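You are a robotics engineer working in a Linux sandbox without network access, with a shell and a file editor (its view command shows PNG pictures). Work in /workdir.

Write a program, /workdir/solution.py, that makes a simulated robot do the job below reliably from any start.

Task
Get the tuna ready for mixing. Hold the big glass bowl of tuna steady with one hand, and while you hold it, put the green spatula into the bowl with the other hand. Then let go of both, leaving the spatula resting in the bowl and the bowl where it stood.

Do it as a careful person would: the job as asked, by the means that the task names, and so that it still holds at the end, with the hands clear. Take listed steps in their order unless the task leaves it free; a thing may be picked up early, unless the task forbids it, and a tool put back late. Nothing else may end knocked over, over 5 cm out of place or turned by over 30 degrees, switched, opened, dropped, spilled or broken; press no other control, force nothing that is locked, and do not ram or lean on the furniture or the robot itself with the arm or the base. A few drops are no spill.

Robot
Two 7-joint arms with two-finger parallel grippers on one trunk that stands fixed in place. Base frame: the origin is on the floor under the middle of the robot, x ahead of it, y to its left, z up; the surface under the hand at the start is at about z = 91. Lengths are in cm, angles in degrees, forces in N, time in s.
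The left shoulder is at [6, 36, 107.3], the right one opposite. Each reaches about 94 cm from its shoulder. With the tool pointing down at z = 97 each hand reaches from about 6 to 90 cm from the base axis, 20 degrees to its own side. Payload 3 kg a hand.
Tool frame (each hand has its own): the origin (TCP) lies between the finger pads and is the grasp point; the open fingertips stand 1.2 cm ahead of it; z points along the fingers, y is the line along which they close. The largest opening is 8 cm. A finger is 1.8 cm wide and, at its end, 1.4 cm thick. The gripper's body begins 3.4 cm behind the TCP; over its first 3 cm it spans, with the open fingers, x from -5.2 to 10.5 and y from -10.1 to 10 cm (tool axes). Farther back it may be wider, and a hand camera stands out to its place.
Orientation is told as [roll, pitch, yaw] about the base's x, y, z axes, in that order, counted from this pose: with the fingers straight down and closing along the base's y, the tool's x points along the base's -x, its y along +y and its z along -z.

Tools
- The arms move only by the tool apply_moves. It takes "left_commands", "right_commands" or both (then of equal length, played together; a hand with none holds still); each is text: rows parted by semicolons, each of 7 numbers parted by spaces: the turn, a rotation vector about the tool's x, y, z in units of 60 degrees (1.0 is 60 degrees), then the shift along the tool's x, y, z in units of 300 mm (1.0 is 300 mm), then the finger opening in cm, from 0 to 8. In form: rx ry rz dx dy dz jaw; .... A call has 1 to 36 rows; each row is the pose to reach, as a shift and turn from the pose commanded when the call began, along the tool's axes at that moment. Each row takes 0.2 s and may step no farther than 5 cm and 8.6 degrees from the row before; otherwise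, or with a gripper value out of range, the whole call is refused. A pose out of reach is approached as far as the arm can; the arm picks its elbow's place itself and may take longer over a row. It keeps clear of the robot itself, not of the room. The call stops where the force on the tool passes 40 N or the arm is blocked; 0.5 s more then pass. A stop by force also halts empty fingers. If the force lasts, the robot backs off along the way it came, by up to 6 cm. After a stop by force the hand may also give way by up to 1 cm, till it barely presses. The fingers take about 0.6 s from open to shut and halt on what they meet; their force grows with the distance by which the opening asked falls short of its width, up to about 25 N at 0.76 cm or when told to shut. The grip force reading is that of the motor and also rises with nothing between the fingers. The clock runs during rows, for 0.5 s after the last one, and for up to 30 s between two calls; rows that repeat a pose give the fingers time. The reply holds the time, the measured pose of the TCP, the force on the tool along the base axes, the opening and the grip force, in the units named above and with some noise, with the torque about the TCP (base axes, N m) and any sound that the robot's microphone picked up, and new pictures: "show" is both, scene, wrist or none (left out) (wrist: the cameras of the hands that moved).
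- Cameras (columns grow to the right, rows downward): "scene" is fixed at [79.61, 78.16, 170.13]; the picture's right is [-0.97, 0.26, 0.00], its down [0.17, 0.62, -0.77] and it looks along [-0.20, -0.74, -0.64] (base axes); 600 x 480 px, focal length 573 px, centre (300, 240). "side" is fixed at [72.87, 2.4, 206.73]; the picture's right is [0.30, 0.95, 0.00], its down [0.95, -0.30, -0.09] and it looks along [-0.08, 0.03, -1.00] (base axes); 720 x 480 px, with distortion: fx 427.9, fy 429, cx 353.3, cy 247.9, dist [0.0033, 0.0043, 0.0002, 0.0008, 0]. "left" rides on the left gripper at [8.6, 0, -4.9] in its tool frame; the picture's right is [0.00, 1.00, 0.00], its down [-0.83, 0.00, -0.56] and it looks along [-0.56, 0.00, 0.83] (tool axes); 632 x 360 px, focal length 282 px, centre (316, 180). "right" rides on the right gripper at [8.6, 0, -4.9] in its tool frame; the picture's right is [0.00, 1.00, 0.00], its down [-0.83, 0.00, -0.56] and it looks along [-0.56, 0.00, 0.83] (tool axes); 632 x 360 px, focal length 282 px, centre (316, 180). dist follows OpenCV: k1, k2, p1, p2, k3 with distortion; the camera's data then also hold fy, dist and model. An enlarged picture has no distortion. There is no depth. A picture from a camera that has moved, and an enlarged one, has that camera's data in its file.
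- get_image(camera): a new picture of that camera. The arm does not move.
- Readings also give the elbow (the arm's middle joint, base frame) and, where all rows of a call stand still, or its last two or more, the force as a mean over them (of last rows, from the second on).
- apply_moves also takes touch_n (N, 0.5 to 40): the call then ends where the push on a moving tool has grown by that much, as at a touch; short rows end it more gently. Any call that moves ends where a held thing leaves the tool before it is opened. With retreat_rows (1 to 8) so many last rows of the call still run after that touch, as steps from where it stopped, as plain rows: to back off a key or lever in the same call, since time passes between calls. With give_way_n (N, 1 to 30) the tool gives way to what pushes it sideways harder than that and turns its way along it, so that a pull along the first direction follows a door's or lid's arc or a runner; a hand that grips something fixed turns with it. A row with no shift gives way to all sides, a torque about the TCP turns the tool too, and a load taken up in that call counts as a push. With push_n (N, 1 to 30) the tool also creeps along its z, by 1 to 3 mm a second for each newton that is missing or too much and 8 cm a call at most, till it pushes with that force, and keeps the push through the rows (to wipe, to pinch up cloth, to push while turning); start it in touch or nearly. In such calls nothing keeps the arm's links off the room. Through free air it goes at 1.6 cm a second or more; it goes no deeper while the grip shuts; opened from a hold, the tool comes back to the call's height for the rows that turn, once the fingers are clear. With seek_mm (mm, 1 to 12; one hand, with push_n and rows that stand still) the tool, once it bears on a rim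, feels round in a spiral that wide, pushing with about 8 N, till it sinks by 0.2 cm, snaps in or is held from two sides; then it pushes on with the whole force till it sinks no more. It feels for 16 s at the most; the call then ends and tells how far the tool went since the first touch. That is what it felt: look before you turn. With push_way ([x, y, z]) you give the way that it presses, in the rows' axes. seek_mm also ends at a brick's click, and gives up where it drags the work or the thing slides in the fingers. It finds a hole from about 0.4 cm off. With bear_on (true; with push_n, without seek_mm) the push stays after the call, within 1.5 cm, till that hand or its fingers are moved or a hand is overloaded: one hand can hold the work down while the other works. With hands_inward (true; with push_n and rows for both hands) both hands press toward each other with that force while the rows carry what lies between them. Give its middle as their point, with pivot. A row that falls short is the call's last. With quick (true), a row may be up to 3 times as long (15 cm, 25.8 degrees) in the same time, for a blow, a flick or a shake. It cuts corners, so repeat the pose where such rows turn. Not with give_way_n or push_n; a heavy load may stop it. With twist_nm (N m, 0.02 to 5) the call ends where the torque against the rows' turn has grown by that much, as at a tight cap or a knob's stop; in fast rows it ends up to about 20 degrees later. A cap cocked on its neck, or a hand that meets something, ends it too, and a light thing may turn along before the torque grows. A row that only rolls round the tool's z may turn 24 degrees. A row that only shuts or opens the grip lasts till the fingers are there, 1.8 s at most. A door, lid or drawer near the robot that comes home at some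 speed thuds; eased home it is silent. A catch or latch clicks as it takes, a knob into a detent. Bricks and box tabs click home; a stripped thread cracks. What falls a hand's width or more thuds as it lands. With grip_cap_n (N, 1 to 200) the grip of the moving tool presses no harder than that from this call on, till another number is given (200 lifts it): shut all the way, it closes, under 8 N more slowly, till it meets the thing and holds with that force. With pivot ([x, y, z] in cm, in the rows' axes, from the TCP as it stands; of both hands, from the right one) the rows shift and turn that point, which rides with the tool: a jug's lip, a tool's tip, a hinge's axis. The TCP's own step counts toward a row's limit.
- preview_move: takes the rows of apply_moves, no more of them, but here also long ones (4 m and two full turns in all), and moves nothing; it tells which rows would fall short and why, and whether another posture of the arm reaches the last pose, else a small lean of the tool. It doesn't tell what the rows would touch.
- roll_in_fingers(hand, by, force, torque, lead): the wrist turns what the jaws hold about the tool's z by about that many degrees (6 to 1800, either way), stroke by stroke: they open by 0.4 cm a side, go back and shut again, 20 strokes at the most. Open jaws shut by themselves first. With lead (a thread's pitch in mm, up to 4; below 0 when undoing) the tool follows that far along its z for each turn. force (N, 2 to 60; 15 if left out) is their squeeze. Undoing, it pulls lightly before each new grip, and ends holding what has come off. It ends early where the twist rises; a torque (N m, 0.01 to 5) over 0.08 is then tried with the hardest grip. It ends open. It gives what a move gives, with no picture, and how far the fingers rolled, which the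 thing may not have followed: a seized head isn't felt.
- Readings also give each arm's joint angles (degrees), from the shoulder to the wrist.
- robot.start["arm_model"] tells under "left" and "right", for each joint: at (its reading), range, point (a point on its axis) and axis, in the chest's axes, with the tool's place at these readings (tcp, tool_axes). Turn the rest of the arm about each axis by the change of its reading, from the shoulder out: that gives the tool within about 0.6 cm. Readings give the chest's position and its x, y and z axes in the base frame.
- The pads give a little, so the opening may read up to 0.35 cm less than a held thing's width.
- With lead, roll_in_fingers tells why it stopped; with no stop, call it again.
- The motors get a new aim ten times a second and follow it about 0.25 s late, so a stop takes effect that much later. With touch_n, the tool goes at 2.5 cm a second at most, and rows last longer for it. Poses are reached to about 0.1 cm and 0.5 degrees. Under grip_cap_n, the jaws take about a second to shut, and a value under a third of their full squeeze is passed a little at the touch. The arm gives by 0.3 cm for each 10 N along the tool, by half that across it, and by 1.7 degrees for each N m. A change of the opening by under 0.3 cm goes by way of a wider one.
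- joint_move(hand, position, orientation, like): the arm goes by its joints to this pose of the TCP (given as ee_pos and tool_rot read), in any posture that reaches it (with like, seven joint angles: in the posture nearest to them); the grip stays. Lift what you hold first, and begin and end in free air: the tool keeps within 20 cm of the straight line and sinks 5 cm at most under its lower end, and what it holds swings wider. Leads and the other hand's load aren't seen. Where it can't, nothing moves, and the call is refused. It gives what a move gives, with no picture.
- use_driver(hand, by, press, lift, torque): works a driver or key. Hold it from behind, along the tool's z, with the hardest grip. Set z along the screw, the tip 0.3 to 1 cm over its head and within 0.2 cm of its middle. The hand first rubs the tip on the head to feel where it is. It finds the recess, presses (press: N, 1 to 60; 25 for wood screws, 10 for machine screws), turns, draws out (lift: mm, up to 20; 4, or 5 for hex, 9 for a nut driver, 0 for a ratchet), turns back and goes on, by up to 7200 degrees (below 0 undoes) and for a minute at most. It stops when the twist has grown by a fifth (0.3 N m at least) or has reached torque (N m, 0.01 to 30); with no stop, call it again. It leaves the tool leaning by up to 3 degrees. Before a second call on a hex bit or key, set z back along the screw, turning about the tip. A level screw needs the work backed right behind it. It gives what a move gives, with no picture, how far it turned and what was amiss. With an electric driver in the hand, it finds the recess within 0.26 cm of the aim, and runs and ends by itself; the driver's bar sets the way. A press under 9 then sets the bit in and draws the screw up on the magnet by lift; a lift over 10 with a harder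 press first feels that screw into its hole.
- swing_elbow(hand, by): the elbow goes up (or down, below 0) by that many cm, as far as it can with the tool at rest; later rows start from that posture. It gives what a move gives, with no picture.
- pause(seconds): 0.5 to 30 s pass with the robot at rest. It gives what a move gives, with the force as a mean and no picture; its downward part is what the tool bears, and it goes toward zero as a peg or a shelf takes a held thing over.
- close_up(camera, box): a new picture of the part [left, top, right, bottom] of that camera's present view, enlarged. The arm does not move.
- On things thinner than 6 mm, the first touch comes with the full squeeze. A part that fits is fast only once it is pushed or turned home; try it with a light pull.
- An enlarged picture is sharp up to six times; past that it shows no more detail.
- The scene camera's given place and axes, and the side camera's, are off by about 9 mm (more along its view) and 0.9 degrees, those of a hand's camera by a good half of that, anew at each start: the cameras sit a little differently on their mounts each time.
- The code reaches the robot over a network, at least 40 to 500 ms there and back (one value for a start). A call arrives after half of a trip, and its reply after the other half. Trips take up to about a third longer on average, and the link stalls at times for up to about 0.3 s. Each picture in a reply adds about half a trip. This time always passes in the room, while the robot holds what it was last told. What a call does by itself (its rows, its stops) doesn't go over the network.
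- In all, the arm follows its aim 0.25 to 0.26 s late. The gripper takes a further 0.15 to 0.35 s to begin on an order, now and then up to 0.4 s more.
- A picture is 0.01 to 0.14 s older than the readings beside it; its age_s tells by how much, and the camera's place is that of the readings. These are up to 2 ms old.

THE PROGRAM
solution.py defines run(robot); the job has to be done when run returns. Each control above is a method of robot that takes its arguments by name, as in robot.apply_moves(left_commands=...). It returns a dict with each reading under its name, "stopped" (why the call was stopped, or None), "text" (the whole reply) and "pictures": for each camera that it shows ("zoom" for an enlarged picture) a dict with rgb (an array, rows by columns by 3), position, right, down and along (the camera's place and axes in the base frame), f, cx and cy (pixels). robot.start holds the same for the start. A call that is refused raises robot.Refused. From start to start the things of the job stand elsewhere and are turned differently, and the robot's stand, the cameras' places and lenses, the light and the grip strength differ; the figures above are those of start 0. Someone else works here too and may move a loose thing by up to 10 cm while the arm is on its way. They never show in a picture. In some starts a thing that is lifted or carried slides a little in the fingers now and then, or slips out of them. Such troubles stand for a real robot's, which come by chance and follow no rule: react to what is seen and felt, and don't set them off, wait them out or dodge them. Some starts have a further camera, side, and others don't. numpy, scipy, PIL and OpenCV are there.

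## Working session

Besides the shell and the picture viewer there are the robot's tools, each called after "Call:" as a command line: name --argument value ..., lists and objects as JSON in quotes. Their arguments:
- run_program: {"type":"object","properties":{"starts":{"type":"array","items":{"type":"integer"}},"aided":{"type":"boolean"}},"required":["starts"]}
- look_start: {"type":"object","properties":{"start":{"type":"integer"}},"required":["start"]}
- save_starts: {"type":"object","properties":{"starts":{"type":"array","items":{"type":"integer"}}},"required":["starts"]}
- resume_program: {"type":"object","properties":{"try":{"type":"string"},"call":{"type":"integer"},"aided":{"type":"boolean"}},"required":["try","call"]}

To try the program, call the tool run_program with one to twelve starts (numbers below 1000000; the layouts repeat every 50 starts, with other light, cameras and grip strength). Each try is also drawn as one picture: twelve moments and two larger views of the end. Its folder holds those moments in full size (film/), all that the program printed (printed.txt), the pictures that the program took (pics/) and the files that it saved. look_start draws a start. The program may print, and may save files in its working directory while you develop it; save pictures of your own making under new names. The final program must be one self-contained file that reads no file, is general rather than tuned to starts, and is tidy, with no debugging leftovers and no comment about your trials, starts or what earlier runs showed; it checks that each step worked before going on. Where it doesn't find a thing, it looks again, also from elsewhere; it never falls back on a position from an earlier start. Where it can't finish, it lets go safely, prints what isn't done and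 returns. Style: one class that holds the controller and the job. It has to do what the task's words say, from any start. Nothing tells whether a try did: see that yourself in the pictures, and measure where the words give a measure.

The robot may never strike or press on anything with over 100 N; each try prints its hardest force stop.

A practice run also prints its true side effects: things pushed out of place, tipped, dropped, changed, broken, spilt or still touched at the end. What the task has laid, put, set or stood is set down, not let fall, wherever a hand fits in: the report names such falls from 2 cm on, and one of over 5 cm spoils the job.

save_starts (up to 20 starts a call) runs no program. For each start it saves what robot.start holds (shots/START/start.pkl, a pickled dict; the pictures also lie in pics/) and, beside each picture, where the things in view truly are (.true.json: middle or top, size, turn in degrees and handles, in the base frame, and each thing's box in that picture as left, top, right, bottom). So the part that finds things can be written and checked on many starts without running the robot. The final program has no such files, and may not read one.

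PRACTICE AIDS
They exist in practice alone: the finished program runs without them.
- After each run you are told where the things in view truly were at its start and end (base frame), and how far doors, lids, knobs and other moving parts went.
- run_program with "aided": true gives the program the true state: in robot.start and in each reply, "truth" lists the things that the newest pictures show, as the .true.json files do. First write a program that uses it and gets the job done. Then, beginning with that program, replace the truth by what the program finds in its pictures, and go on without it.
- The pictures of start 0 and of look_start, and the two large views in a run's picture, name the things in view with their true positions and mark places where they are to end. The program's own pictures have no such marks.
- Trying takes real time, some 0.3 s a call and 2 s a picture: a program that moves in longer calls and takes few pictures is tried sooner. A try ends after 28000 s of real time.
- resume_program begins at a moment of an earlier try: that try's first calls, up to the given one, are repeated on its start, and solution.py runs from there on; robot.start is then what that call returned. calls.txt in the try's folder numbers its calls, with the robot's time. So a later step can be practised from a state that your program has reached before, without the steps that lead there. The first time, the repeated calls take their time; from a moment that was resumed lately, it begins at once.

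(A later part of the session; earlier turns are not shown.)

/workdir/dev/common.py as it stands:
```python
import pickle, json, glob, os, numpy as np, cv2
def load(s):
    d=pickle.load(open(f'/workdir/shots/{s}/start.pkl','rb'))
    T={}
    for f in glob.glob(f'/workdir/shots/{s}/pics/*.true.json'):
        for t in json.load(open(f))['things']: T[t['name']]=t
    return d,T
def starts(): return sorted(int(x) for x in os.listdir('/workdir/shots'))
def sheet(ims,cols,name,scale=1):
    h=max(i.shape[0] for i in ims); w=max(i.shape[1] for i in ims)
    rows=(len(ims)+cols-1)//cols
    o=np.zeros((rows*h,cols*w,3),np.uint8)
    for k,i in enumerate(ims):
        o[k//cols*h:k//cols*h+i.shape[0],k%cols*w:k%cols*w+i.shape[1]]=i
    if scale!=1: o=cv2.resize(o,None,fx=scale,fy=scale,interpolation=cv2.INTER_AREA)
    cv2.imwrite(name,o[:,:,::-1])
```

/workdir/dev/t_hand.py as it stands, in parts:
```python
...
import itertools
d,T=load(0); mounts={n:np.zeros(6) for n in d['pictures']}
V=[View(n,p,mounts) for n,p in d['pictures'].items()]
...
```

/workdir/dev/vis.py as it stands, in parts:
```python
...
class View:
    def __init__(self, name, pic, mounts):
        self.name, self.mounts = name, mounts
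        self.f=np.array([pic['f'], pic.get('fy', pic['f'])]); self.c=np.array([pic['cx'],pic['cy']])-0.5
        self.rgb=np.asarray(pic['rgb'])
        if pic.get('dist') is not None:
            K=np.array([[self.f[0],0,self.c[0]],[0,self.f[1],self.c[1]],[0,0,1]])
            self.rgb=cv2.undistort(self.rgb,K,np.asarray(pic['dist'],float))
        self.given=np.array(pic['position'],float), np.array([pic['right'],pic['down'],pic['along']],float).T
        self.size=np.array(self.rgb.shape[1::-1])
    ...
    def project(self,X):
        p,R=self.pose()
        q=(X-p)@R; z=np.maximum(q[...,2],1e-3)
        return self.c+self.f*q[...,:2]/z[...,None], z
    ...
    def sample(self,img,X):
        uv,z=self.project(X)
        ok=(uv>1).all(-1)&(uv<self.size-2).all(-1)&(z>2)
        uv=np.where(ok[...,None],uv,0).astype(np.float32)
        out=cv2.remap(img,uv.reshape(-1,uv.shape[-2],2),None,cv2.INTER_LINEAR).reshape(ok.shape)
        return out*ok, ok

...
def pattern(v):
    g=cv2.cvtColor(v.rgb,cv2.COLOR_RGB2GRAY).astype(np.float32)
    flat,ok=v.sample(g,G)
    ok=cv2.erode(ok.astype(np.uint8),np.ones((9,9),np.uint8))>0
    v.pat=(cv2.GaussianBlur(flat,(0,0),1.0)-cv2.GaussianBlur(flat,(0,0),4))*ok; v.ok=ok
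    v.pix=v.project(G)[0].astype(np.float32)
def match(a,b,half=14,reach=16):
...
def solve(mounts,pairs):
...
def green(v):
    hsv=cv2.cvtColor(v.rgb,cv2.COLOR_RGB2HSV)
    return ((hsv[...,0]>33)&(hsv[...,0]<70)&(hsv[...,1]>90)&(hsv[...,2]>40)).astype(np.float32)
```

View /workdir/view/a.png

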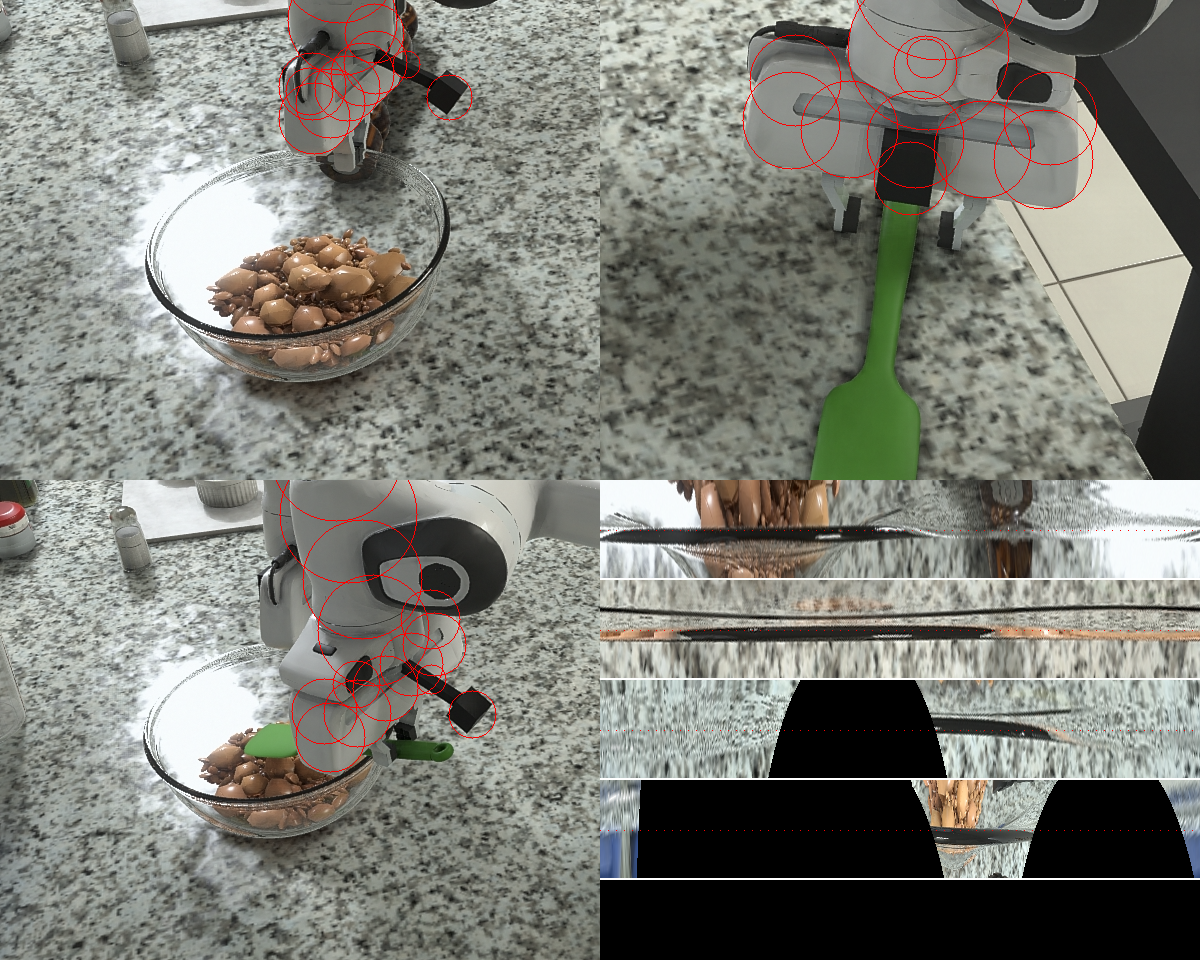

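```bash
cd /workdir/dev; cat > geo.py <<'E'
import itertools
import numpy as np
from scipy.spatial.transform import Rotation
COUNTER=91.0
HANDS=('left','right'); SIDE={'left':1,'right':-1}; OTHER={'left':'right','right':'left'}
SHOULDER={h:np.array([6,36*SIDE[h],107.3]) for h in HANDS}
RIM_R=12.1; RIM_Z=COUNTER+10.6
LENGTH=27.9
HAND=np.array([(0,y,5.8,3.0) for y in(-7.6,-4,0,4,7.6)]+[(0,y,8.6,2.8) for y in (-7.6,7.6)]+[(3.5,0,5.2,2.2),(-9.3,0,5.9,2.1),(-5.5,0,8.5,1.3),(0,0,12,4.8),(0,0,17,5),(0,0,23,5.5),(0,0,28,5)])
def pose(x=0,y=0,z=0,yaw=0,pitch=0,roll=0):
    T=np.eye(4); T[:3,:3]=Rotation.from_euler('ZYX',[yaw,pitch,roll],degrees=True).as_matrix(); T[:3,3]=x,y,z
    return T
def angles(T): return Rotation.from_matrix(T[...,:3,:3]).as_euler('ZYX',degrees=True)
def wrist(h,T):
    up=T[...,:3,2]; f=T[...,:3,3]+21*up; d=f-SHOULDER[h]
    u=d-up*(d*up).sum(-1,keepdims=True)
    return f-8.8*u/np.linalg.norm(u,axis=-1,keepdims=True)
def reach(h,T):
    d=np.linalg.norm(wrist(h,T)-SHOULDER[h],axis=-1)
    return np.minimum(71.9-d,d-22)
def twist(h,T):
    d=T[...,:3,3]-SHOULDER[h]
    rel=SIDE[h]*np.degrees(np.arctan2(T[...,1,0],T[...,0,0])-np.arctan2(d[...,1],d[...,0]))
    return (rel+45+180)%360-180
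def balls(h,T):
    c=HAND[:,:3]@np.swapaxes(T[...,:3,:3],-1,-2)+T[...,None,:3,3]
    w=wrist(h,T); d=SHOULDER[h]+[0,0,30]-w; d/=np.linalg.norm(d,axis=-1,keepdims=True)
    arm=np.stack([w+d*k for k in (0,8,16,24,32)],-2)
    c=np.concatenate([c,arm],-2); r=np.r_[HAND[:,3],7.5,6.5,6.5,6.5,6.5]
    return c,r
def gap(a,b):
    (ca,ra),(cb,rb)=a,b
    d=np.linalg.norm(ca[...,:,None,:]-cb[...,None,:,:],axis=-1)-ra[:,None]-rb
    return d.min((-1,-2))
def bowl_gap(C,b):
    c,r=b; rad=np.linalg.norm(c[...,:2]-C,axis=-1); z=np.minimum(c[...,2],RIM_Z-.3)
    wall=RIM_R-0.05*(RIM_Z-z)**2
    return (np.hypot(rad-wall,c[...,2]-z)-.35-r).min(-1)
def hold_pose(C,th,flip,lean):
    return pose(*C,RIM_Z-.6,th+90)@pose(y=-12.0,roll=14)@pose(yaw=180*flip,pitch=lean)
def grip_pose(g,t,flip=0):
    a=np.radians(abs(t))
    return pose(LENGTH/2-g,0,1.2*np.cos(a)+.9*np.sin(a)-.4,0,-t)@pose(yaw=180*flip)
def rest_pose(C,phi,slope,roll,d=19.5):
    return pose(*C,RIM_Z,phi+180)@pose(x=-RIM_R,pitch=slope)@pose(x=d-LENGTH/2,z=.55,roll=roll)
def up(T,z):
    T=T.copy(); T[...,2,3]+=z; return T
def short(v,want): return np.maximum(0,want-v)
E
cat > t_plan.py <<'E'
from common import *
from geo import *
import time
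np.set_printoptions(precision=1,suppress=True,linewidth=200)
def plan(C,S,verbose=True):
    out=[]
    for h in HANDS:
        o=OTHER[h]; s=SIDE[h]
        HP=list(itertools.product(s*np.arange(190,291,10),(0,1),(-20,-10,0,10,20)))
        H=np.array([hold_pose(C,*p) for p in HP]); hb=balls(o,H)
        hr=np.minimum(reach(o,H),reach(o,up(H,5))); ht=abs(twist(o,H))
        hg=bowl_gap(C,hb)
        ok=(hr>1)&(ht<160)&(hg>.5)
        hc=short(hr,4)+short(160-ht,25)/10+abs(np.array(HP)[:,2])/15+short(hg,1.2)*2
        HP=[p for p,k in zip(HP,ok) if k]; H=H[ok]; hc=hc[ok]; hr=hr[ok]; hb=balls(o,H)
        if not len(H): continue
        for t in (20,10,0):
            G=grip_pose(23,t); P=S@G
            pr=min(reach(h,P),reach(h,up(P,12))); pt=abs(twist(h,P)); pg=bowl_gap(C,balls(h,np.array([up(P,z) for z in (0,3,6,9)]))).min()
            if pr<1 or pg<1.0: out.append((99,h,t,'pick',pr,pg)); continue
            g1=np.minimum(gap(hb,balls(h,P)),gap(hb,balls(h,up(P,12))))
            RP=list(itertools.product(s*np.arange(100,181,10),(18,13,8),(0,-12,12,-24,24)))
            R=np.array([rest_pose(C,*p) for p in RP])@G
            rr=reach(h,up(R,3)); ok=rr>.8
            RP=np.array(RP)[ok]; R=R[ok]; rr=rr[ok]
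            if not len(R): out.append((98,h,t,'rest')); continue
            rb=balls(h,R); g2=gap((hb[0][:,None],hb[1]),(rb[0][None],rb[1]))
            c=hc[:,None]+(short(rr,3)+(18-RP[:,1])/5+abs(RP[:,2])/12)[None]+short(g2,6)/2+short(g1,6)[:,None]/2+short(pr,3)+short(160-pt,15)/10+(20-t)/10+50*((g2<2)|(g1<2)[:,None])
            i,j=np.unravel_index(c.argmin(),c.shape)
            out.append((c[i,j],h,t,'hold',np.array(HP[i]),'rest',RP[j],'reach h/p/r',np.array([hr[i],pr,rr[j]]),'twist %.0f'%pt,'gaps',np.array([pg,g1[i],g2[i,j]])))
    out.sort(key=lambda o:o[0]); return out
if __name__=='__main__':
  for s in starts():
    d,T=load(s); C=np.array(T['glass mixing bowl']['centre'][:2]); sp=T['green spatula']
    t=time.time(); o=plan(C,pose(*sp['centre'],sp['yaw']))
    print(s,C,'%.1f'%o[0][0],*o[0][1:],'| %.1f'%o[1][0],o[1][1:3])
E
python3 t_plan.py
```

```text
0 [85.8 -8.1] 0.9 left 20 hold [230   1   0] rest [150  18   0] reach h/p/r [ 7.7 16.9  2.1] twist 137 gaps [21.6 21.3  6.1] | 3.3 ('left', 10)
1 [ 90.1 -14.8] 6.7 left 20 hold [210   1   0] rest [130   8  24] reach h/p/r [ 7.7 17.3  1.9] twist 161 gaps [25.7  7.1  6.5] | 98.0 ('left', 10)
2 [74.3  3.4] 0.0 right 20 hold [-240    0    0] rest [-100   18    0] reach h/p/r [15.4 22.8  7.5] twist 2 gaps [11.9  6.  11.5] | 1.0 ('right', 10)
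3 [80.4 -3.8] 1.8 left 10 hold [220   1   0] rest [130  18   0] reach h/p/r [13.1  2.2  3.8] twist 5 gaps [42.6 48.9  7.2] | 3.0 ('left', 0)
4 [63.7 -8.1] 0.0 left 20 hold [190   1   0] rest [100  18   0] reach h/p/r [19.1 22.9 14.8] twist 111 gaps [14.5 23.3  7.9] | 1.0 ('left', 10)
5 [78.7 -2.8] 0.0 right 20 hold [-200    0    0] rest [-100   18    0] reach h/p/r [12.4 12.8  5.2] twist 17 gaps [13.6  7.6  8.8] | 1.0 ('right', 10)
6 [80.3 -4.8] 0.3 left 20 hold [190   1   0] rest [110  18   0] reach h/p/r [13.9  2.7  3.8] twist 8 gaps [27.2 20.3  6.1] | 1.0 ('left', 10)
7 [84.8 -7.7] 99.0 left 20 pick 1.1046307022280644 -2.3061147756905145 | 99.0 ('left', 10)
8 [81.6  3.7] 3.0 left 20 hold [190   1   0] rest [110  18   0] reach h/p/r [ 8.8 14.1  5. ] twist 175 gaps [ 7.7 12.9  6.1] | 4.0 ('left', 10)
9 [86.3 -7.6] 0.0 right 20 hold [-210    0    0] rest [-120   18    0] reach h/p/r [ 4.  10.9  3.5] twist 1 gaps [20.6 13.2  7.9] | 1.7 ('right', 10)
10 [76.5 -7. ] 0.0 right 20 hold [-190    0    0] rest [-100   18    0] reach h/p/r [11.1  4.7  8.1] twist 13 gaps [17.7  8.7  7.9] | 1.0 ('right', 10)
11 [82.7  2.2] 58.3 right 10 hold [-250    0    0] rest [-140   18    0] reach h/p/r [5.1 2.9 3.1] twist 171 gaps [40.2 -3.1  8.8] | 62.3 ('right', 0)
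12 [84.  -0.1] 1.4 left 20 hold [220   1   0] rest [120  18   0] reach h/p/r [ 8.6 15.2  3.8] twist 159 gaps [7.2 7.3 8.8] | 2.4 ('left', 10)
13 [76.4 -4.7] 0.0 left 20 hold [200   1   0] rest [100  18   0] reach h/p/r [17.7 17.2  5.2] twist 144 gaps [13.8  7.5  8.8] | 0.0 ('right', 20)
14 [85.5 -5.9] 0.0 left 20 hold [230   1   0] rest [150  18   0] reach h/p/r [7.5 8.1 3.3] twist 121 gaps [23.9 36.7  6.1] | 3.0 ('left', 10)
15 [86.5  2.3] 0.0 left 20 hold [210   1   0] rest [130  18   0] reach h/p/r [ 6.1 12.6  3.8] twist 99 gaps [7.  7.9 6.1] | 2.0 ('left', 10)
16 [80.1 -2.4] 2.8 left 20 hold [190   1   0] rest [110  18   0] reach h/p/r [13.  17.6  4.7] twist 173 gaps [12.7 17.2  6.1] | 3.8 ('left', 10)
17 [ 89.6 -14.8] 4.7 left 20 hold [210   1   0] rest [130   8  24] reach h/p/r [ 8.2 22.3  2.3] twist 117 gaps [30.6 10.6  6.5] | 98.0 ('left', 10)
18 [79.9  1.7] 0.0 left 20 hold [190   1   0] rest [100  18   0] reach h/p/r [11.2 22.7  3.8] twist 50 gaps [5.7 8.3 7.9] | 1.0 ('left', 10)
19 [90.7 -0.9] 3.1 left 20 hold [240   1  20] rest [150  13   0] reach h/p/r [ 4.3 21.1  3. ] twist 152 gaps [23.8 22.9  6.1] | 5.5 ('left', 10)
```

Call:
save_starts --starts '[50,51,52,53,54,55,56,57,58,59,60,61,62,63,64,65,66,67,68,69]'

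```text
shots/50: start.pkl, pics/000_scene.true.json, pics/000_right.true.json, pics/000_left.true.json, pics/000_side.true.json
shots/51: start.pkl, pics/000_scene.true.json, pics/000_right.true.json, pics/000_left.true.json, pics/000_side.true.json
shots/52: start.pkl, pics/000_scene.true.json, pics/000_right.true.json, pics/000_left.true.json, pics/000_side.true.json
shots/53: start.pkl, pics/000_scene.true.json, pics/000_right.true.json, pics/000_left.true.json, pics/000_side.true.json
shots/54: start.pkl, pics/000_scene.true.json, pics/000_right.true.json, pics/000_left.true.json, pics/000_side.true.json
shots/55: start.pkl, pics/000_scene.true.json, pics/000_right.true.json, pics/000_left.true.json, pics/000_side.true.json
shots/56: start.pkl, pics/000_scene.true.json, pics/000_right.true.json, pics/000_left.true.json, pics/000_side.true.json
shots/57: start.pkl, pics/000_scene.true.json, pics/000_right.true.json, pics/000_left.true.json, pics/000_side.true.json
shots/58: start.pkl, pics/000_scene.true.json, pics/000_right.true.json, pics/000_left.true.json, pics/000_side.true.json
shots/59: start.pkl, pics/000_scene.true.json, pics/000_right.true.json, pics/000_left.true.json, pics/000_side.true.json
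shots/60: start.pkl, pics/000_scene.true.json, pics/000_right.true.json, pics/000_left.true.json, pics/000_side.true.json
shots/61: start.pkl, pics/000_scene.true.json, pics/000_right.true.json, pics/000_left.true.json, pics/000_side.true.json
shots/62: start.pkl, pics/000_scene.true.json, pics/000_right.true.json, pics/000_left.true.json, pics/000_side.true.json
shots/63: start.pkl, pics/000_scene.true.json, pics/000_right.true.json, pics/000_left.true.json, pics/000_side.true.json
shots/64: start.pkl, pics/000_scene.true.json, pics/000_right.true.json, pics/000_left.true.json, pics/000_side.true.json
shots/65: start.pkl, pics/000_scene.true.json, pics/000_right.true.json, pics/000_left.true.json, pics/000_side.true.json
shots/66: start.pkl, pics/000_scene.true.json, pics/000_right.true.json, pics/000_left.true.json, pics/000_side.true.json
shots/67: start.pkl, pics/000_scene.true.json, pics/000_right.true.json, pics/000_left.true.json, pics/000_side.true.json
shots/68: start.pkl, pics/000_scene.true.json, pics/000_right.true.json, pics/000_left.true.json, pics/000_side.true.json
shots/69: start.pkl, pics/000_scene.true.json, pics/000_right.true.json, pics/000_left.true.json, pics/000_side.true.json
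```

Call:
save_starts --starts '[100,101,102,103,104,105,106,107,108,109,110,111,112,113,114,115,116,117,118,119]'

```text
shots/100: start.pkl, pics/000_scene.true.json, pics/000_right.true.json, pics/000_left.true.json, pics/000_side.true.json
shots/101: start.pkl, pics/000_scene.true.json, pics/000_right.true.json, pics/000_left.true.json, pics/000_side.true.json
shots/102: start.pkl, pics/000_scene.true.json, pics/000_right.true.json, pics/000_left.true.json, pics/000_side.true.json
shots/103: start.pkl, pics/000_scene.true.json, pics/000_right.true.json, pics/000_left.true.json, pics/000_side.true.json
shots/104: start.pkl, pics/000_scene.true.json, pics/000_right.true.json, pics/000_left.true.json, pics/000_side.true.json
shots/105: start.pkl, pics/000_scene.true.json, pics/000_right.true.json, pics/000_left.true.json, pics/000_side.true.json
shots/106: start.pkl, pics/000_scene.true.json, pics/000_right.true.json, pics/000_left.true.json, pics/000_side.true.json
shots/107: start.pkl, pics/000_scene.true.json, pics/000_right.true.json, pics/000_left.true.json, pics/000_side.true.json
shots/108: start.pkl, pics/000_scene.true.json, pics/000_right.true.json, pics/000_left.true.json, pics/000_side.true.json
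shots/109: start.pkl, pics/000_scene.true.json, pics/000_right.true.json, pics/000_left.true.json, pics/000_side.true.json
shots/110: start.pkl, pics/000_scene.true.json, pics/000_right.true.json, pics/000_left.true.json, pics/000_side.true.json
shots/111: start.pkl, pics/000_scene.true.json, pics/000_right.true.json, pics/000_left.true.json, pics/000_side.true.json
shots/112: start.pkl, pics/000_scene.true.json, pics/000_right.true.json, pics/000_left.true.json, pics/000_side.true.json
shots/113: start.pkl, pics/000_scene.true.json, pics/000_right.true.json, pics/000_left.true.json, pics/000_side.true.json
shots/114: start.pkl, pics/000_scene.true.json, pics/000_right.true.json, pics/000_left.true.json, pics/000_side.true.json
shots/115: start.pkl, pics/000_scene.true.json, pics/000_right.true.json, pics/000_left.true.json, pics/000_side.true.json
shots/116: start.pkl, pics/000_scene.true.json, pics/000_right.true.json, pics/000_left.true.json, pics/000_side.true.json
shots/117: start.pkl, pics/000_scene.true.json, pics/000_right.true.json, pics/000_left.true.json, pics/000_side.true.json
shots/118: start.pkl, pics/000_scene.true.json, pics/000_right.true.json, pics/000_left.true.json, pics/000_side.true.json
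shots/119: start.pkl, pics/000_scene.true.json, pics/000_right.true.json, pics/000_left.true.json, pics/000_side.true.json
```

```bash
cd /workdir/dev; cat > t_col.py <<'E'
from common import *
from vis import *
import itertools
np.set_printoptions(precision=2,suppress=True,linewidth=200)
d,T=load(0); mounts={n:np.zeros(6) for n in d['pictures']}
V=[View(n,p,mounts) for n,p in d['pictures'].items()]
for v in V: pattern(v)
solve(mounts,[(a,b_,match(a,b_)) for a,b_ in itertools.combinations(V,2)])
f='../runs/002_start0/pics/004_zoom.png'
j=json.load(open(f[:-4]+'.json')); j['rgb']=cv2.imread(f)[:,:,::-1].copy(); v=View('side',j,mounts)
s,w=np.meshgrid(np.arange(-15,15,.05),np.arange(-4,4,.05)); a=np.radians(63)
X=np.stack([50.85+s*np.cos(a)-w*np.sin(a),21.3+s*np.sin(a)+w*np.cos(a),0*s+91.55],-1)
m=v.sample(green(v),X)[0]>.5
print([(round(s[0,i],1),round(w[m[:,i],i].min(),1),round(w[m[:,i],i].max(),1)) for i in range(0,600,10) if m[:,i].any()].__repr__().replace('np.float64',''))
G_=[];U=[];noside=[]
for k in starts():
    d,T=load(k); mounts={n:np.zeros(6) for n in d['pictures']}
    if 'side' not in d['pictures']: noside.append(k)
    for n,p in d['pictures'].items():
        v=View(n,p,mounts); med=np.median(v.rgb.reshape(-1,3),0); b=np.clip(v.rgb*(150/med),0,None).astype(np.float32)
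        hsv=cv2.cvtColor(b,cv2.COLOR_RGB2HSV)
        sp=T['green spatula']; a=np.radians(sp['yaw']); P=np.array(sp['centre'])+9.5*np.array([np.cos(a),np.sin(a),0])
        for L,P in ((G_,P),(U,np.array(T['glass mixing bowl']['centre'])-[0,0,1])):
            uv,z=v.project(P); x,y=uv.astype(int)
            if 6<x<v.size[0]-6 and 6<y<v.size[1]-6: L.append(np.median(hsv[y-4:y+5,x-4:x+5].reshape(-1,3),0))
for L in (G_,U):
    L=np.array(L); L=L[L[:,1]>.2]; print(len(L)); print(np.percentile(L,[0,2,10,50,90,98,100],axis=0).T)
print('no side',noside, {str(load(k)[0]['pictures'][c].get('model')) for k in starts() for c in load(k)[0]['pictures']})
E
python3 t_col.py
```

```text
[((-13.5), (-0.8), (0.9)), ((-13.0), (-1.1), (1.1)), ((-12.5), (-1.1), (1.1)), ((-12.0), (-1.1), (1.1)), ((-11.5), (-1.1), (1.1)), ((-11.0), (-1.2), (1.1)), ((-10.5), (-1.2), (1.1)), ((-10.0), (-1.2), (1.1)), ((-9.5), (-1.2), (1.1)), ((-9.0), (-1.2), (1.1)), ((-8.5), (-1.2), (1.1)), ((-8.0), (-1.2), (1.1)), ((-7.5), (-1.2), (1.1)), ((-7.0), (-1.2), (1.2)), ((-6.5), (-1.2), (1.1)), ((-6.0), (-1.2), (1.1)), ((-5.5), (-1.1), (1.0)), ((-5.0), (-1.1), (1.1)), ((-4.5), (-1.1), (1.0)), ((-4.0), (-1.1), (1.0)), ((-3.5), (-1.0), (0.9)), ((-3.0), (-1.0), (0.9)), ((-2.5), (-1.0), (0.9)), ((-2.0), (-1.0), (0.8)), ((-1.5), (-1.0), (0.8)), ((-1.0), (-1.0), (0.8)), ((-0.5), (-0.9), (0.8)), ((0.0), (-0.9), (0.8)), ((0.5), (-0.9), (0.8)), ((1.0), (-0.9), (0.8)), ((1.5), (-0.9), (0.8)), ((2.0), (-0.9), (0.8)), ((2.5), (-1.0), (0.8)), ((3.0), (-0.9), (0.8)), ((3.5), (-1.0), (0.9)), ((4.0), (-1.3), (1.1)), ((4.5), (-1.6), (1.4)), ((5.0), (-2.3), (2.0)), ((5.5), (-2.7), (2.3)), ((6.0), (-2.8), (2.5)), ((6.5), (-2.9), (2.6)), ((7.0), (-2.9), (2.6)), ((7.5), (-3.0), (2.6)), ((8.0), (-3.0), (2.7)), ((8.5), (-2.9), (2.7)), ((9.0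), (-3.0), (2.7)), ((9.5), (-3.0), (2.7)), ((10.0), (-3.0), (2.7)), ((10.5), (-3.0), (2.6)), ((11.0), (-2.9), (2.6)), ((11.5), (-3.0), (2.5)), ((12.0), (-3.0), (2.4)), ((12.5), (-2.9), (2.0)), ((13.0), (-3.0), (1.4)), ((13.5), (-2.8), (0.3))]
156
[[ 97.75  98.07  99.24 100.63 102.74 105.87 108.36]
 [  0.31   0.38   0.5    0.59   0.63   0.65   0.66]
 [132.48 138.   143.45 158.68 180.1  202.92 223.26]]
237
[[ 17.57  19.57  21.66  24.73  26.93  28.8   38.38]
 [  0.26   0.36   0.38   0.42   0.47   0.49   0.52]
 [ 79.46  99.23 118.67 180.2  215.79 224.63 232.89]]
no side [] {'radial', 'None'}
```

```bash
cd /workdir/dev; cat > part1.py <<'E'
"""Hold the bowl of tuna with one hand and lay the spatula in it with the other.

Lengths are in cm and angles in degrees. A pose is a 4 x 4 matrix in the base
frame. A hand's pose has its origin at the TCP, z up the wrist and x away from
the hand's camera, so that no rotation means fingers straight down. The
spatula's pose has its origin in its middle and x toward the blade. The bowl is
told by the x and y of its centre.
"""
import itertools
from types import SimpleNamespace

import cv2
import numpy as np
from scipy.spatial.transform import Rotation

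# The robot.
HANDS = ("left", "right")
OTHER = {"left": "right", "right": "left"}
SIDE = {"left": 1, "right": -1}
SHOULDER = {hand: np.array([6.0, 36.0 * SIDE[hand], 107.3]) for hand in HANDS}
TOOL_AXES = np.diag([-1.0, 1.0, -1.0])
# Gripper body, camera and wrist as balls in the hand's frame: x, y, z, radius.
HAND_BALLS = np.array(
    [(0, y, 5.8, 3.0) for y in (-7.6, -4, 0, 4, 7.6)]
    + [(0, -7.6, 8.6, 2.8), (0, 7.6, 8.6, 2.8), (3.5, 0, 5.2, 2.2), (-9.3, 0, 5.9, 2.1),
       (-5.5, 0, 8.5, 1.3), (0, 0, 12, 4.8), (0, 0, 17, 5), (0, 0, 23, 5.5), (0, 0, 28, 5)])

# The counter and the bowl.
COUNTER = 91.0
RIM_RADIUS = 12.1
RIM_TOP = COUNTER + 10.6
WALL_SLOPE = 14.0

# The spatula; its outline is its half width at distances from its middle.
HALF_LENGTH = 13.95
HALF_THICKNESS = 0.55
OUTLINE = np.array([(-13.5, 0.7), (-13, 1.05), (-7, 1.1), (0, 0.8), (3.3, 0.85), (4.5, 1.5),
                    (5.5, 2.5), (6.5, 2.75), (11, 2.75), (12.5, 2.5), (13.5, 2.0)])
BALL = 0.45
SPATULA_BALLS = np.array([
    (x, y, 0.0)
    for x in np.linspace(-13.5, 13.5, 46)
    for half in [np.interp(x, *OUTLINE.T) - BALL]
    for y in np.linspace(-half, half, int(2.9 * half) + 2)])


# ---------------------------------------------------------------- geometry

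def pose(x=0.0, y=0.0, z=0.0, yaw=0.0, pitch=0.0, roll=0.0):
    matrix = np.eye(4)
    matrix[:3, :3] = Rotation.from_euler("ZYX", [yaw, pitch, roll], degrees=True).as_matrix()
    matrix[:3, 3] = x, y, z
    return matrix


def angles(matrix):
    """Yaw, pitch and roll of a pose."""
    return Rotation.from_matrix(matrix[:3, :3]).as_euler("ZYX", degrees=True)


def raised(matrix, height):
    return pose(z=height) @ matrix


def carried(matrix, points):
    """Points given in the frame of a pose (or of many poses), in the base frame."""
    return points @ np.swapaxes(matrix[..., :3, :3], -1, -2) + matrix[..., None, :3, 3]


def difference(a, b):
    """Distance and angle between two poses."""
    turn = Rotation.from_matrix(a[:3, :3].T @ b[:3, :3]).magnitude()
    return np.linalg.norm(a[:3, 3] - b[:3, 3]), np.degrees(turn)


def wrapped(angle):
    return (angle + 180) % 360 - 180


def lack(value, wanted):
    return np.maximum(0, wanted - value)


def robust_fit(residuals, spread, scales, noise, start=None):
    """Gauss-Newton fit of values expected within `spread` of zero.

    Residuals beyond each of `scales` in turn lose their weight. Values with no
    spread stay at zero.
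    """
    spread = np.asarray(spread, float)
    free = spread > 0
    x = np.zeros(len(spread)) if start is None else np.array(start, float)
    for scale in scales:
        error = residuals(x)
        slopes = np.stack([(residuals(x + 0.01 * step) - error) / 0.01
                           for step in np.eye(len(x))[free]], axis=1)
        weight = (noise * (1 + (error / scale) ** 2)) ** -2.0
        prior = spread[free] ** -2.0
        x[free] -= np.linalg.solve(slopes.T @ (slopes * weight[:, None]) + np.diag(prior),
                                   slopes.T @ (weight * error) + prior * x[free])
    return x


# ---------------------------------------------------------------- pictures

def make_view(camera, picture):
    """An undistorted, white-balanced picture with its camera and colour masks."""
    focal = np.array([picture["f"], picture.get("fy", picture["f"])], float)
    centre = np.array([picture["cx"], picture["cy"]], float) - 0.5
    rgb = np.ascontiguousarray(picture["rgb"])
    if picture.get("dist") is not None:
        lens = np.array([[focal[0], 0, centre[0]], [0, focal[1], centre[1]], [0, 0, 1]])
        rgb = cv2.undistort(rgb, lens, np.asarray(picture["dist"], float))
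    given = np.eye(4)
    given[:3] = np.array([picture[key] for key in ("right", "down", "along", "position")]).T

    pixels = rgb[::3, ::3].reshape(-1, 3).astype(float) + 1
    duller = np.ptp(pixels, axis=1) / pixels.max(axis=1)
    grey = np.median(pixels[duller <= np.percentile(duller, 70)], axis=0)
    rgb = cv2.GaussianBlur((rgb * (150 / grey)).astype(np.float32), (0, 0), 0.5)
    hue, saturation, value = cv2.split(cv2.cvtColor(rgb, cv2.COLOR_RGB2HSV))
    green = ((hue > 84) & (hue < 120) & (saturation > 0.3) & (value > 45)).astype(np.uint8)
    green = cv2.morphologyEx(green, cv2.MORPH_OPEN, np.ones((2, 2), np.uint8), anchor=(0, 0)) & green
    outlines = [line[:, 0].astype(float) for line in
                cv2.findContours(green, cv2.RETR_EXTERNAL, cv2.CHAIN_APPROX_NONE)[0]
                if cv2.contourArea(line) > 25]
    green = cv2.fillPoly(np.zeros_like(green), [line.astype(np.int32) for line in outlines], 1)
    inside, outside = (cv2.distanceTransform(mask, cv2.DIST_L2, 5) for mask in (green, 1 - green))
    tuna = (hue > 10) & (hue < 36) & (saturation > 0.27) & (saturation < 0.66) & (value > 75)
    return SimpleNamespace(
        camera=camera, given=given, pose=given, focal=focal, centre=centre,
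        size=np.array(rgb.shape[1::-1]), grey=rgb.mean(axis=2), tuna=tuna.astype(np.float32),
        outlines=outlines, to_green=np.minimum(outside, 1e3) - inside)


def project(view, points):
    """Pixels and depths of points."""
    local = (points - view.pose[:3, 3]) @ view.pose[:3, :3]
    depth = np.maximum(local[..., 2], 0.5)
    return view.centre + view.focal * local[..., :2] / depth[..., None], depth


def on_level(view, pixels, height, camera_pose=None):
    """Where the rays through pixels meet a level plane."""
    matrix = view.pose if camera_pose is None else camera_pose
    rays = np.insert((pixels - view.centre) / view.focal, 2, 1.0, axis=-1) @ matrix[:3, :3].T
    return matrix[:3, 3] + rays * ((height - matrix[2, 3]) / np.minimum(rays[..., 2:], -1e-3))


def sample(view, image, points):
    """Values of an image at a 2-D array of points, and which of them are in the picture."""
    pixels, depth = project(view, points)
    seen = ((pixels > 1) & (pixels < view.size - 2)).all(axis=-1) & (depth > 1)
    pixels = np.where(seen[..., None], pixels, 0).astype(np.float32)
    return cv2.remap(image, pixels, None, cv2.INTER_LINEAR) * seen, seen


def level_grid(height, step):
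    """Points that cover the arms' workspace at one height."""
    x, y = np.meshgrid(np.arange(20, 120, step), np.arange(-80, 80, step), indexing="ij")
    return np.stack([x, y, np.full_like(x, height)], axis=-1)


def counter_pattern(view):
    """The counter's speckles as this view would show them from straight above."""
    grid = level_grid(COUNTER, 0.25)
    flat, seen = sample(view, view.grey, grid)
    rays = view.pose[:3, 3] - grid
    seen &= rays[..., 2] > 0.35 * np.linalg.norm(rays, axis=-1)
    seen = cv2.erode(seen.astype(np.uint8), np.ones((9, 9), np.uint8)) > 0
    speckles = (cv2.GaussianBlur(flat, (0, 0), 1) - cv2.GaussianBlur(flat, (0, 0), 4)) * seen
    return SimpleNamespace(speckles=speckles, seen=seen, pixels=project(view, grid)[0])


def match_patterns(a, b, half=14, search=18):
    """Pixel pairs (rows of four numbers) at which two patterns show the same spot."""
    wide = half + search
    pairs = []
    for i, j in itertools.product(*(range(wide, size - wide, 20) for size in a.seen.shape)):
        patch = np.s_[i - half:i + half + 1, j - half:j + half + 1]
        if not (a.seen[patch].all() and b.seen[patch].all()) or a.speckles[patch].std() < 3:
            continue
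        score = cv2.matchTemplate(b.speckles[i - wide:i + wide + 1, j - wide:j + wide + 1],
                                  a.speckles[patch], cv2.TM_CCOEFF_NORMED)
        k, m = np.unravel_index(score.argmax(), score.shape)
        if score[k, m] < 0.65 or min(k, m) == 0 or max(k, m) == 2 * search:
            continue
        down, across = ((line[2] - line[0]) / (2 * (2 * line[1] - line[0] - line[2]) + 1e-9)
                        for line in (score[k - 1:k + 2, m], score[k, m - 1:m + 2]))
        row, column = i + k - search, j + m - search
        here = b.pixels[row, column]
        there = (here + down * (b.pixels[row + 1, column] - here)
                 + across * (b.pixels[row, column + 1] - here))
        pairs.append([*a.pixels[i, j], *there])
    return np.array(pairs).reshape(-1, 4)


def fit_mounts(mounts, matches):
    """Corrections of the cameras' poses that make all views agree on the counter."""
    cameras = list(mounts)

    def disagreement(values):
        fix = {camera: pose(*row) for camera, row in zip(cameras, values.reshape(-1, 6))}
        return np.concatenate([
            (on_level(a, pairs[:, :2], COUNTER, a.given @ fix[a.camera])
             - on_level(b, pairs[:, 2:], COUNTER, b.given @ fix[b.camera]))[:, :2].ravel()
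            for a, b, pairs in matches])

    spread = np.repeat([0.33 if camera in HANDS else 0.65 for camera in cameras], 6)
    values = robust_fit(disagreement, spread, (2, 1, 0.5, 0.25, 0.15, 0.1, 0.1), 0.2,
                        np.concatenate(list(mounts.values())))
    return dict(zip(cameras, values.reshape(-1, 6)))


# ---------------------------------------------------------------- finding the bowl

def rim_scores(views, centres):
    """For each centre, how dark a line the views show along the rim's bead there."""
    around = np.linspace(0, 2 * np.pi, 120, endpoint=False)
    outward = np.stack([np.cos(around), np.sin(around), 0 * around], axis=-1)
    bead = np.insert(centres, 2, RIM_TOP - 0.3, axis=1)[:, None] + (RIM_RADIUS + 0.03) * outward
    total, count = np.zeros(len(centres)), np.zeros(len(centres))
    for view in views:
        across = np.cross(np.cross([0, 0, 1], outward), bead.mean(axis=0) - view.pose[:3, 3])
        across /= np.linalg.norm(across, axis=-1, keepdims=True)
        values, seen = zip(*(sample(view, view.grey, bead + offset * across)
                             for offset in (-0.5, -0.14, 0.14, 0.5)))
        ridge = 1 - (values[1] + values[2] + 20) / (values[0] + values[3] + 20)
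        seen = np.all(seen, axis=0)
        total += (np.clip(ridge, -0.5, 1) * seen).sum(axis=1)
        count += seen.sum(axis=1)
    return total / np.sqrt(np.maximum(count, 60))


def fit_bowl(views, guess, within):
    """The centre near a guess at which the rim shows best, and how well it shows."""
    centre = np.asarray(guess, float)
    for extent, step in ((within, 0.25), (0.3, 0.06)):
        shifts = np.arange(-extent, extent + 1e-6, step)
        centres = centre + np.array(list(itertools.product(shifts, shifts)))
        scores = rim_scores(views, centres)
        centre = centres[scores.argmax()]
    return centre, scores.max()


def search_bowl(views):
    """The centre of the clearest rim round a heap of tuna, or None."""
    grid = level_grid(COUNTER + 4, 0.5)
    heap = sum(sample(view, view.tuna, grid)[0] for view in views)
    heap = cv2.blur(heap, (23, 23))
    fits = []
    for _ in range(3):
        peak = np.unravel_index(heap.argmax(), heap.shape)
        if heap[peak] < 0.3:
            break
        fits.append(fit_bowl(views, grid[peak][:2], 4.5))
        heap[np.linalg.norm(grid - grid[peak], axis=-1) < 14] = 0
    centre, score = max(fits, key=lambda fit: fit[1], default=(None, 0))
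    return centre if score > RIM_SHOWS else None


RIM_SHOWS = 1.0


# ---------------------------------------------------------------- finding the spatula

def outline_misfit(view, balls, pixels):
    """How far (cm) green outline pixels lie outside the spatula's balls."""
    centres, depth = project(view, balls)
    per_pixel = depth / view.focal[0]
    gaps = np.linalg.norm(pixels[:, None] - centres, axis=-1) * per_pixel
    return (gaps + 0.5 * per_pixel).min(axis=1) - BALL


def cover_misfit(view, balls):
    """How far (cm) each of the spatula's balls sticks out of the green."""
    centres, depth = project(view, balls)
    nearest = np.clip(centres, 0, view.size - 1.001)
    column, row = nearest.astype(int).T
    right, down = (nearest % 1).T
    image = view.to_green
    distance = ((1 - down) * ((1 - right) * image[row, column] + right * image[row, column + 1])
                + down * ((1 - right) * image[row + 1, column] + right * image[row + 1, column + 1]))
    distance += np.linalg.norm(centres - nearest, axis=-1)
    return np.maximum(0, distance * depth / view.focal[0] + 0.7 * BALL)


def thinned(pixels, count):
    return pixels[::len(pixels) // count + 1]


def fit_spatula(views, guess, spread):
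    """The pose near a guess that best explains the green in the views.

    `spread` gives the play in x, y, z, yaw, pitch and roll in the guess's frame.
    The result tells how much of the green it explains and whether it is sure.
    """
    balls = carried(guess, SPATULA_BALLS)
    used = []
    for view in views:
        near = [line for line in view.outlines
                if outline_misfit(view, balls, thinned(line, 30)).min() < 3]
        if near:
            used.append((view, thinned(np.vstack(near), 100)))
    if not used:
        return SimpleNamespace(pose=guess, support=0.0, views=0, sure=False)

    def misfit(change):
        moved = carried(guess @ pose(*change), SPATULA_BALLS)
        return np.concatenate([outline_misfit(view, moved, pixels) for view, pixels in used]
                              + [cover_misfit(view, moved[::2]) for view, _ in used])

    found = guess @ pose(*robust_fit(misfit, spread, (2, 1.5, 1, 0.7, 0.5, 0.4, 0.3, 0.3, 0.3), 0.5))
    balls = carried(found, SPATULA_BALLS)
    explained = np.array([(outline_misfit(view, balls, pixels) < 0.45).mean() for view, pixels in used])
    covered = np.array([cover_misfit(view, balls) < 0.45 for view, _ in used])
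    shares = covered.mean(axis=1)
    agreed = explained @ shares / max(shares.sum(), 1e-9)
    shown = covered[explained > 0.8].any(axis=0).mean()
    return SimpleNamespace(pose=found, support=explained ** 2 @ shares, agreed=agreed, shown=shown,
                           views=int(((explained > 0.8) & (shares > 0.25)).sum()),
                           sure=agreed > 0.88 and shown > 0.7)


def spatula_guesses(views):
    """Level poses that put the spatula along a green patch, likeliest first."""
    guesses = []
    for view in views:
        for line, height in itertools.product(sorted(view.outlines, key=len)[-3:], (0, 5, 10)):
            z = COUNTER + HALF_THICKNESS + height
            if view.pose[2, 3] < z + 2:
                continue
            points = on_level(view, line, z)[:, :2]
            middle = points.mean(axis=0)
            axis = np.linalg.svd(points - middle, full_matrices=False)[2][0]
            for way in (axis, -axis):
                along = (points - middle) @ way
                if 5 < np.ptp(along) < 45:
                    heading = np.degrees(np.arctan2(way[1], way[0]))
                    guesses += [pose(*(middle + shift * way), z, heading) for shift in
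                                (along.max() - HALF_LENGTH, along.min() + HALF_LENGTH)]

    def likelihood(guess):
        balls = carried(guess, SPATULA_BALLS[::2])
        return sum(
            np.exp(-cover_misfit(view, balls)).mean()
            * max(np.exp(-abs(outline_misfit(view, balls, thinned(line, 40)))).mean()
                  for line in view.outlines)
            for view in views if view.outlines)

    return sorted(guesses, key=likelihood, reverse=True)


def laid_flat(spatula):
    return pose(*spatula[:2, 3], COUNTER + HALF_THICKNESS, angles(spatula)[0])


def lies_flat(spatula):
    return carried(spatula, SPATULA_BALLS[[0, -1]])[:, 2].max() < COUNTER + 2.2


def search_spatula(views):
    """The best fit of the spatula lying anywhere, on the counter or on something; or None."""
    fits = []
    for guess in spatula_guesses(views)[:6]:
        fit = fit_spatula(views, guess, (5, 5, 3, 20, 15, 8))
        if fit.views < 2 or lies_flat(fit.pose):
            fit = fit_spatula(views, laid_flat(guess if fit.views < 2 else fit.pose), (5, 5, 0, 20, 0, 0))
        if fit.sure and fit.views > 1:
            return fit
        fits.append(fit)
    return max((fit for fit in fits if fit.views), key=lambda fit: fit.support, default=None)
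E
cat > t_per.py <<'E'
from common import *
import sys,time
from part1 import *
np.set_printoptions(precision=2,suppress=True,linewidth=200)
def views_of(d,skip=()):
    V=[make_view(n,p) for n,p in d['pictures'].items() if n not in skip]
    P=[counter_pattern(v) for v in V]
    M=[(V[i],V[j],match_patterns(P[i],P[j])) for i,j in itertools.combinations(range(len(V)),2)]
    m=fit_mounts({v.camera:np.zeros(6) for v in V},[x for x in M if len(x[2])])
    for v in V: v.pose=v.given@pose(*m[v.camera])
    return V
if __name__=='__main__':
  for skip in ((),('side',)):
    EB=[];ES=[];SC=[];TT=[]
    for s in starts():
        d,T=load(s); t=time.time(); V=views_of(d,skip)
        C=np.array(T['glass mixing bowl']['centre'][:2]); sp=T['green spatula']
        c=search_bowl(V); f=search_spatula(V); TT.append(time.time()-t)
        sc=fit_bowl(V,C,1)[1]; false=max(fit_bowl(V,C+o,2.5)[1] for o in ([7,0],[0,7],[-7,0],[0,-7]))
        SC.append((sc,false))
        eb=np.linalg.norm(c-C) if c is not None else 99
        es=(np.linalg.norm(f.pose[:3,3]-sp['centre']),abs(wrapped(angles(f.pose)[0]-sp['yaw']))) if f else (99,99)
        EB.append(eb);ES.append(es)
        if eb>.8 or es[0]>.9 or es[1]>2 or not f.sure: print(s,skip,'bowl %.2f score %.2f false %.2f'%(eb,sc,false),'spat',np.array(es),f and (f.sure,f.views,round(f.agreed,2),round(f.shown,2)))
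    print('bowl',np.percentile(EB,[50,90,100]),'spat',np.percentile(ES,[50,90,100],axis=0).T,'score',np.percentile(SC,[0,10,50,100],axis=0).T,'time',np.percentile(TT,[50,100]))
E
OMP_NUM_THREADS=1 python3 t_per.py
```

```text
9 () bowl 0.28 score 3.54 false 0.37 spat [0.19 2.18] (np.True_, 3, np.float64(1.0), np.float64(0.96))
65 () bowl 0.77 score 4.30 false 0.45 spat [1.06 0.23] (np.True_, 4, np.float64(1.0), np.float64(1.0))
106 () bowl 0.81 score 5.73 false 0.53 spat [0.71 0.21] (np.True_, 3, np.float64(1.0), np.float64(0.98))
bowl [0.3  0.54 0.81] spat [[0.31 0.58 1.06]
 [0.48 1.04 2.18]] score [[3.07 3.4  4.5  5.93]
 [0.33 0.38 0.45 0.61]] time [0.95 1.13]
9 ('side',) bowl 0.42 score 2.98 false 0.49 spat [0.42 2.09] (np.True_, 2, np.float64(1.0), np.float64(0.94))
65 ('side',) bowl 0.71 score 3.32 false 0.48 spat [1.2  0.06] (np.True_, 3, np.float64(0.99), np.float64(1.0))
106 ('side',) bowl 0.92 score 4.81 false 0.56 spat [0.63 0.43] (np.True_, 2, np.float64(1.0), np.float64(0.98))
bowl [0.31 0.67 0.92] spat [[0.4  0.64 1.2 ]
 [0.48 1.22 2.09]] score [[1.96 2.79 3.61 5.16]
 [0.34 0.39 0.46 0.65]] time [0.63 1.31]
```

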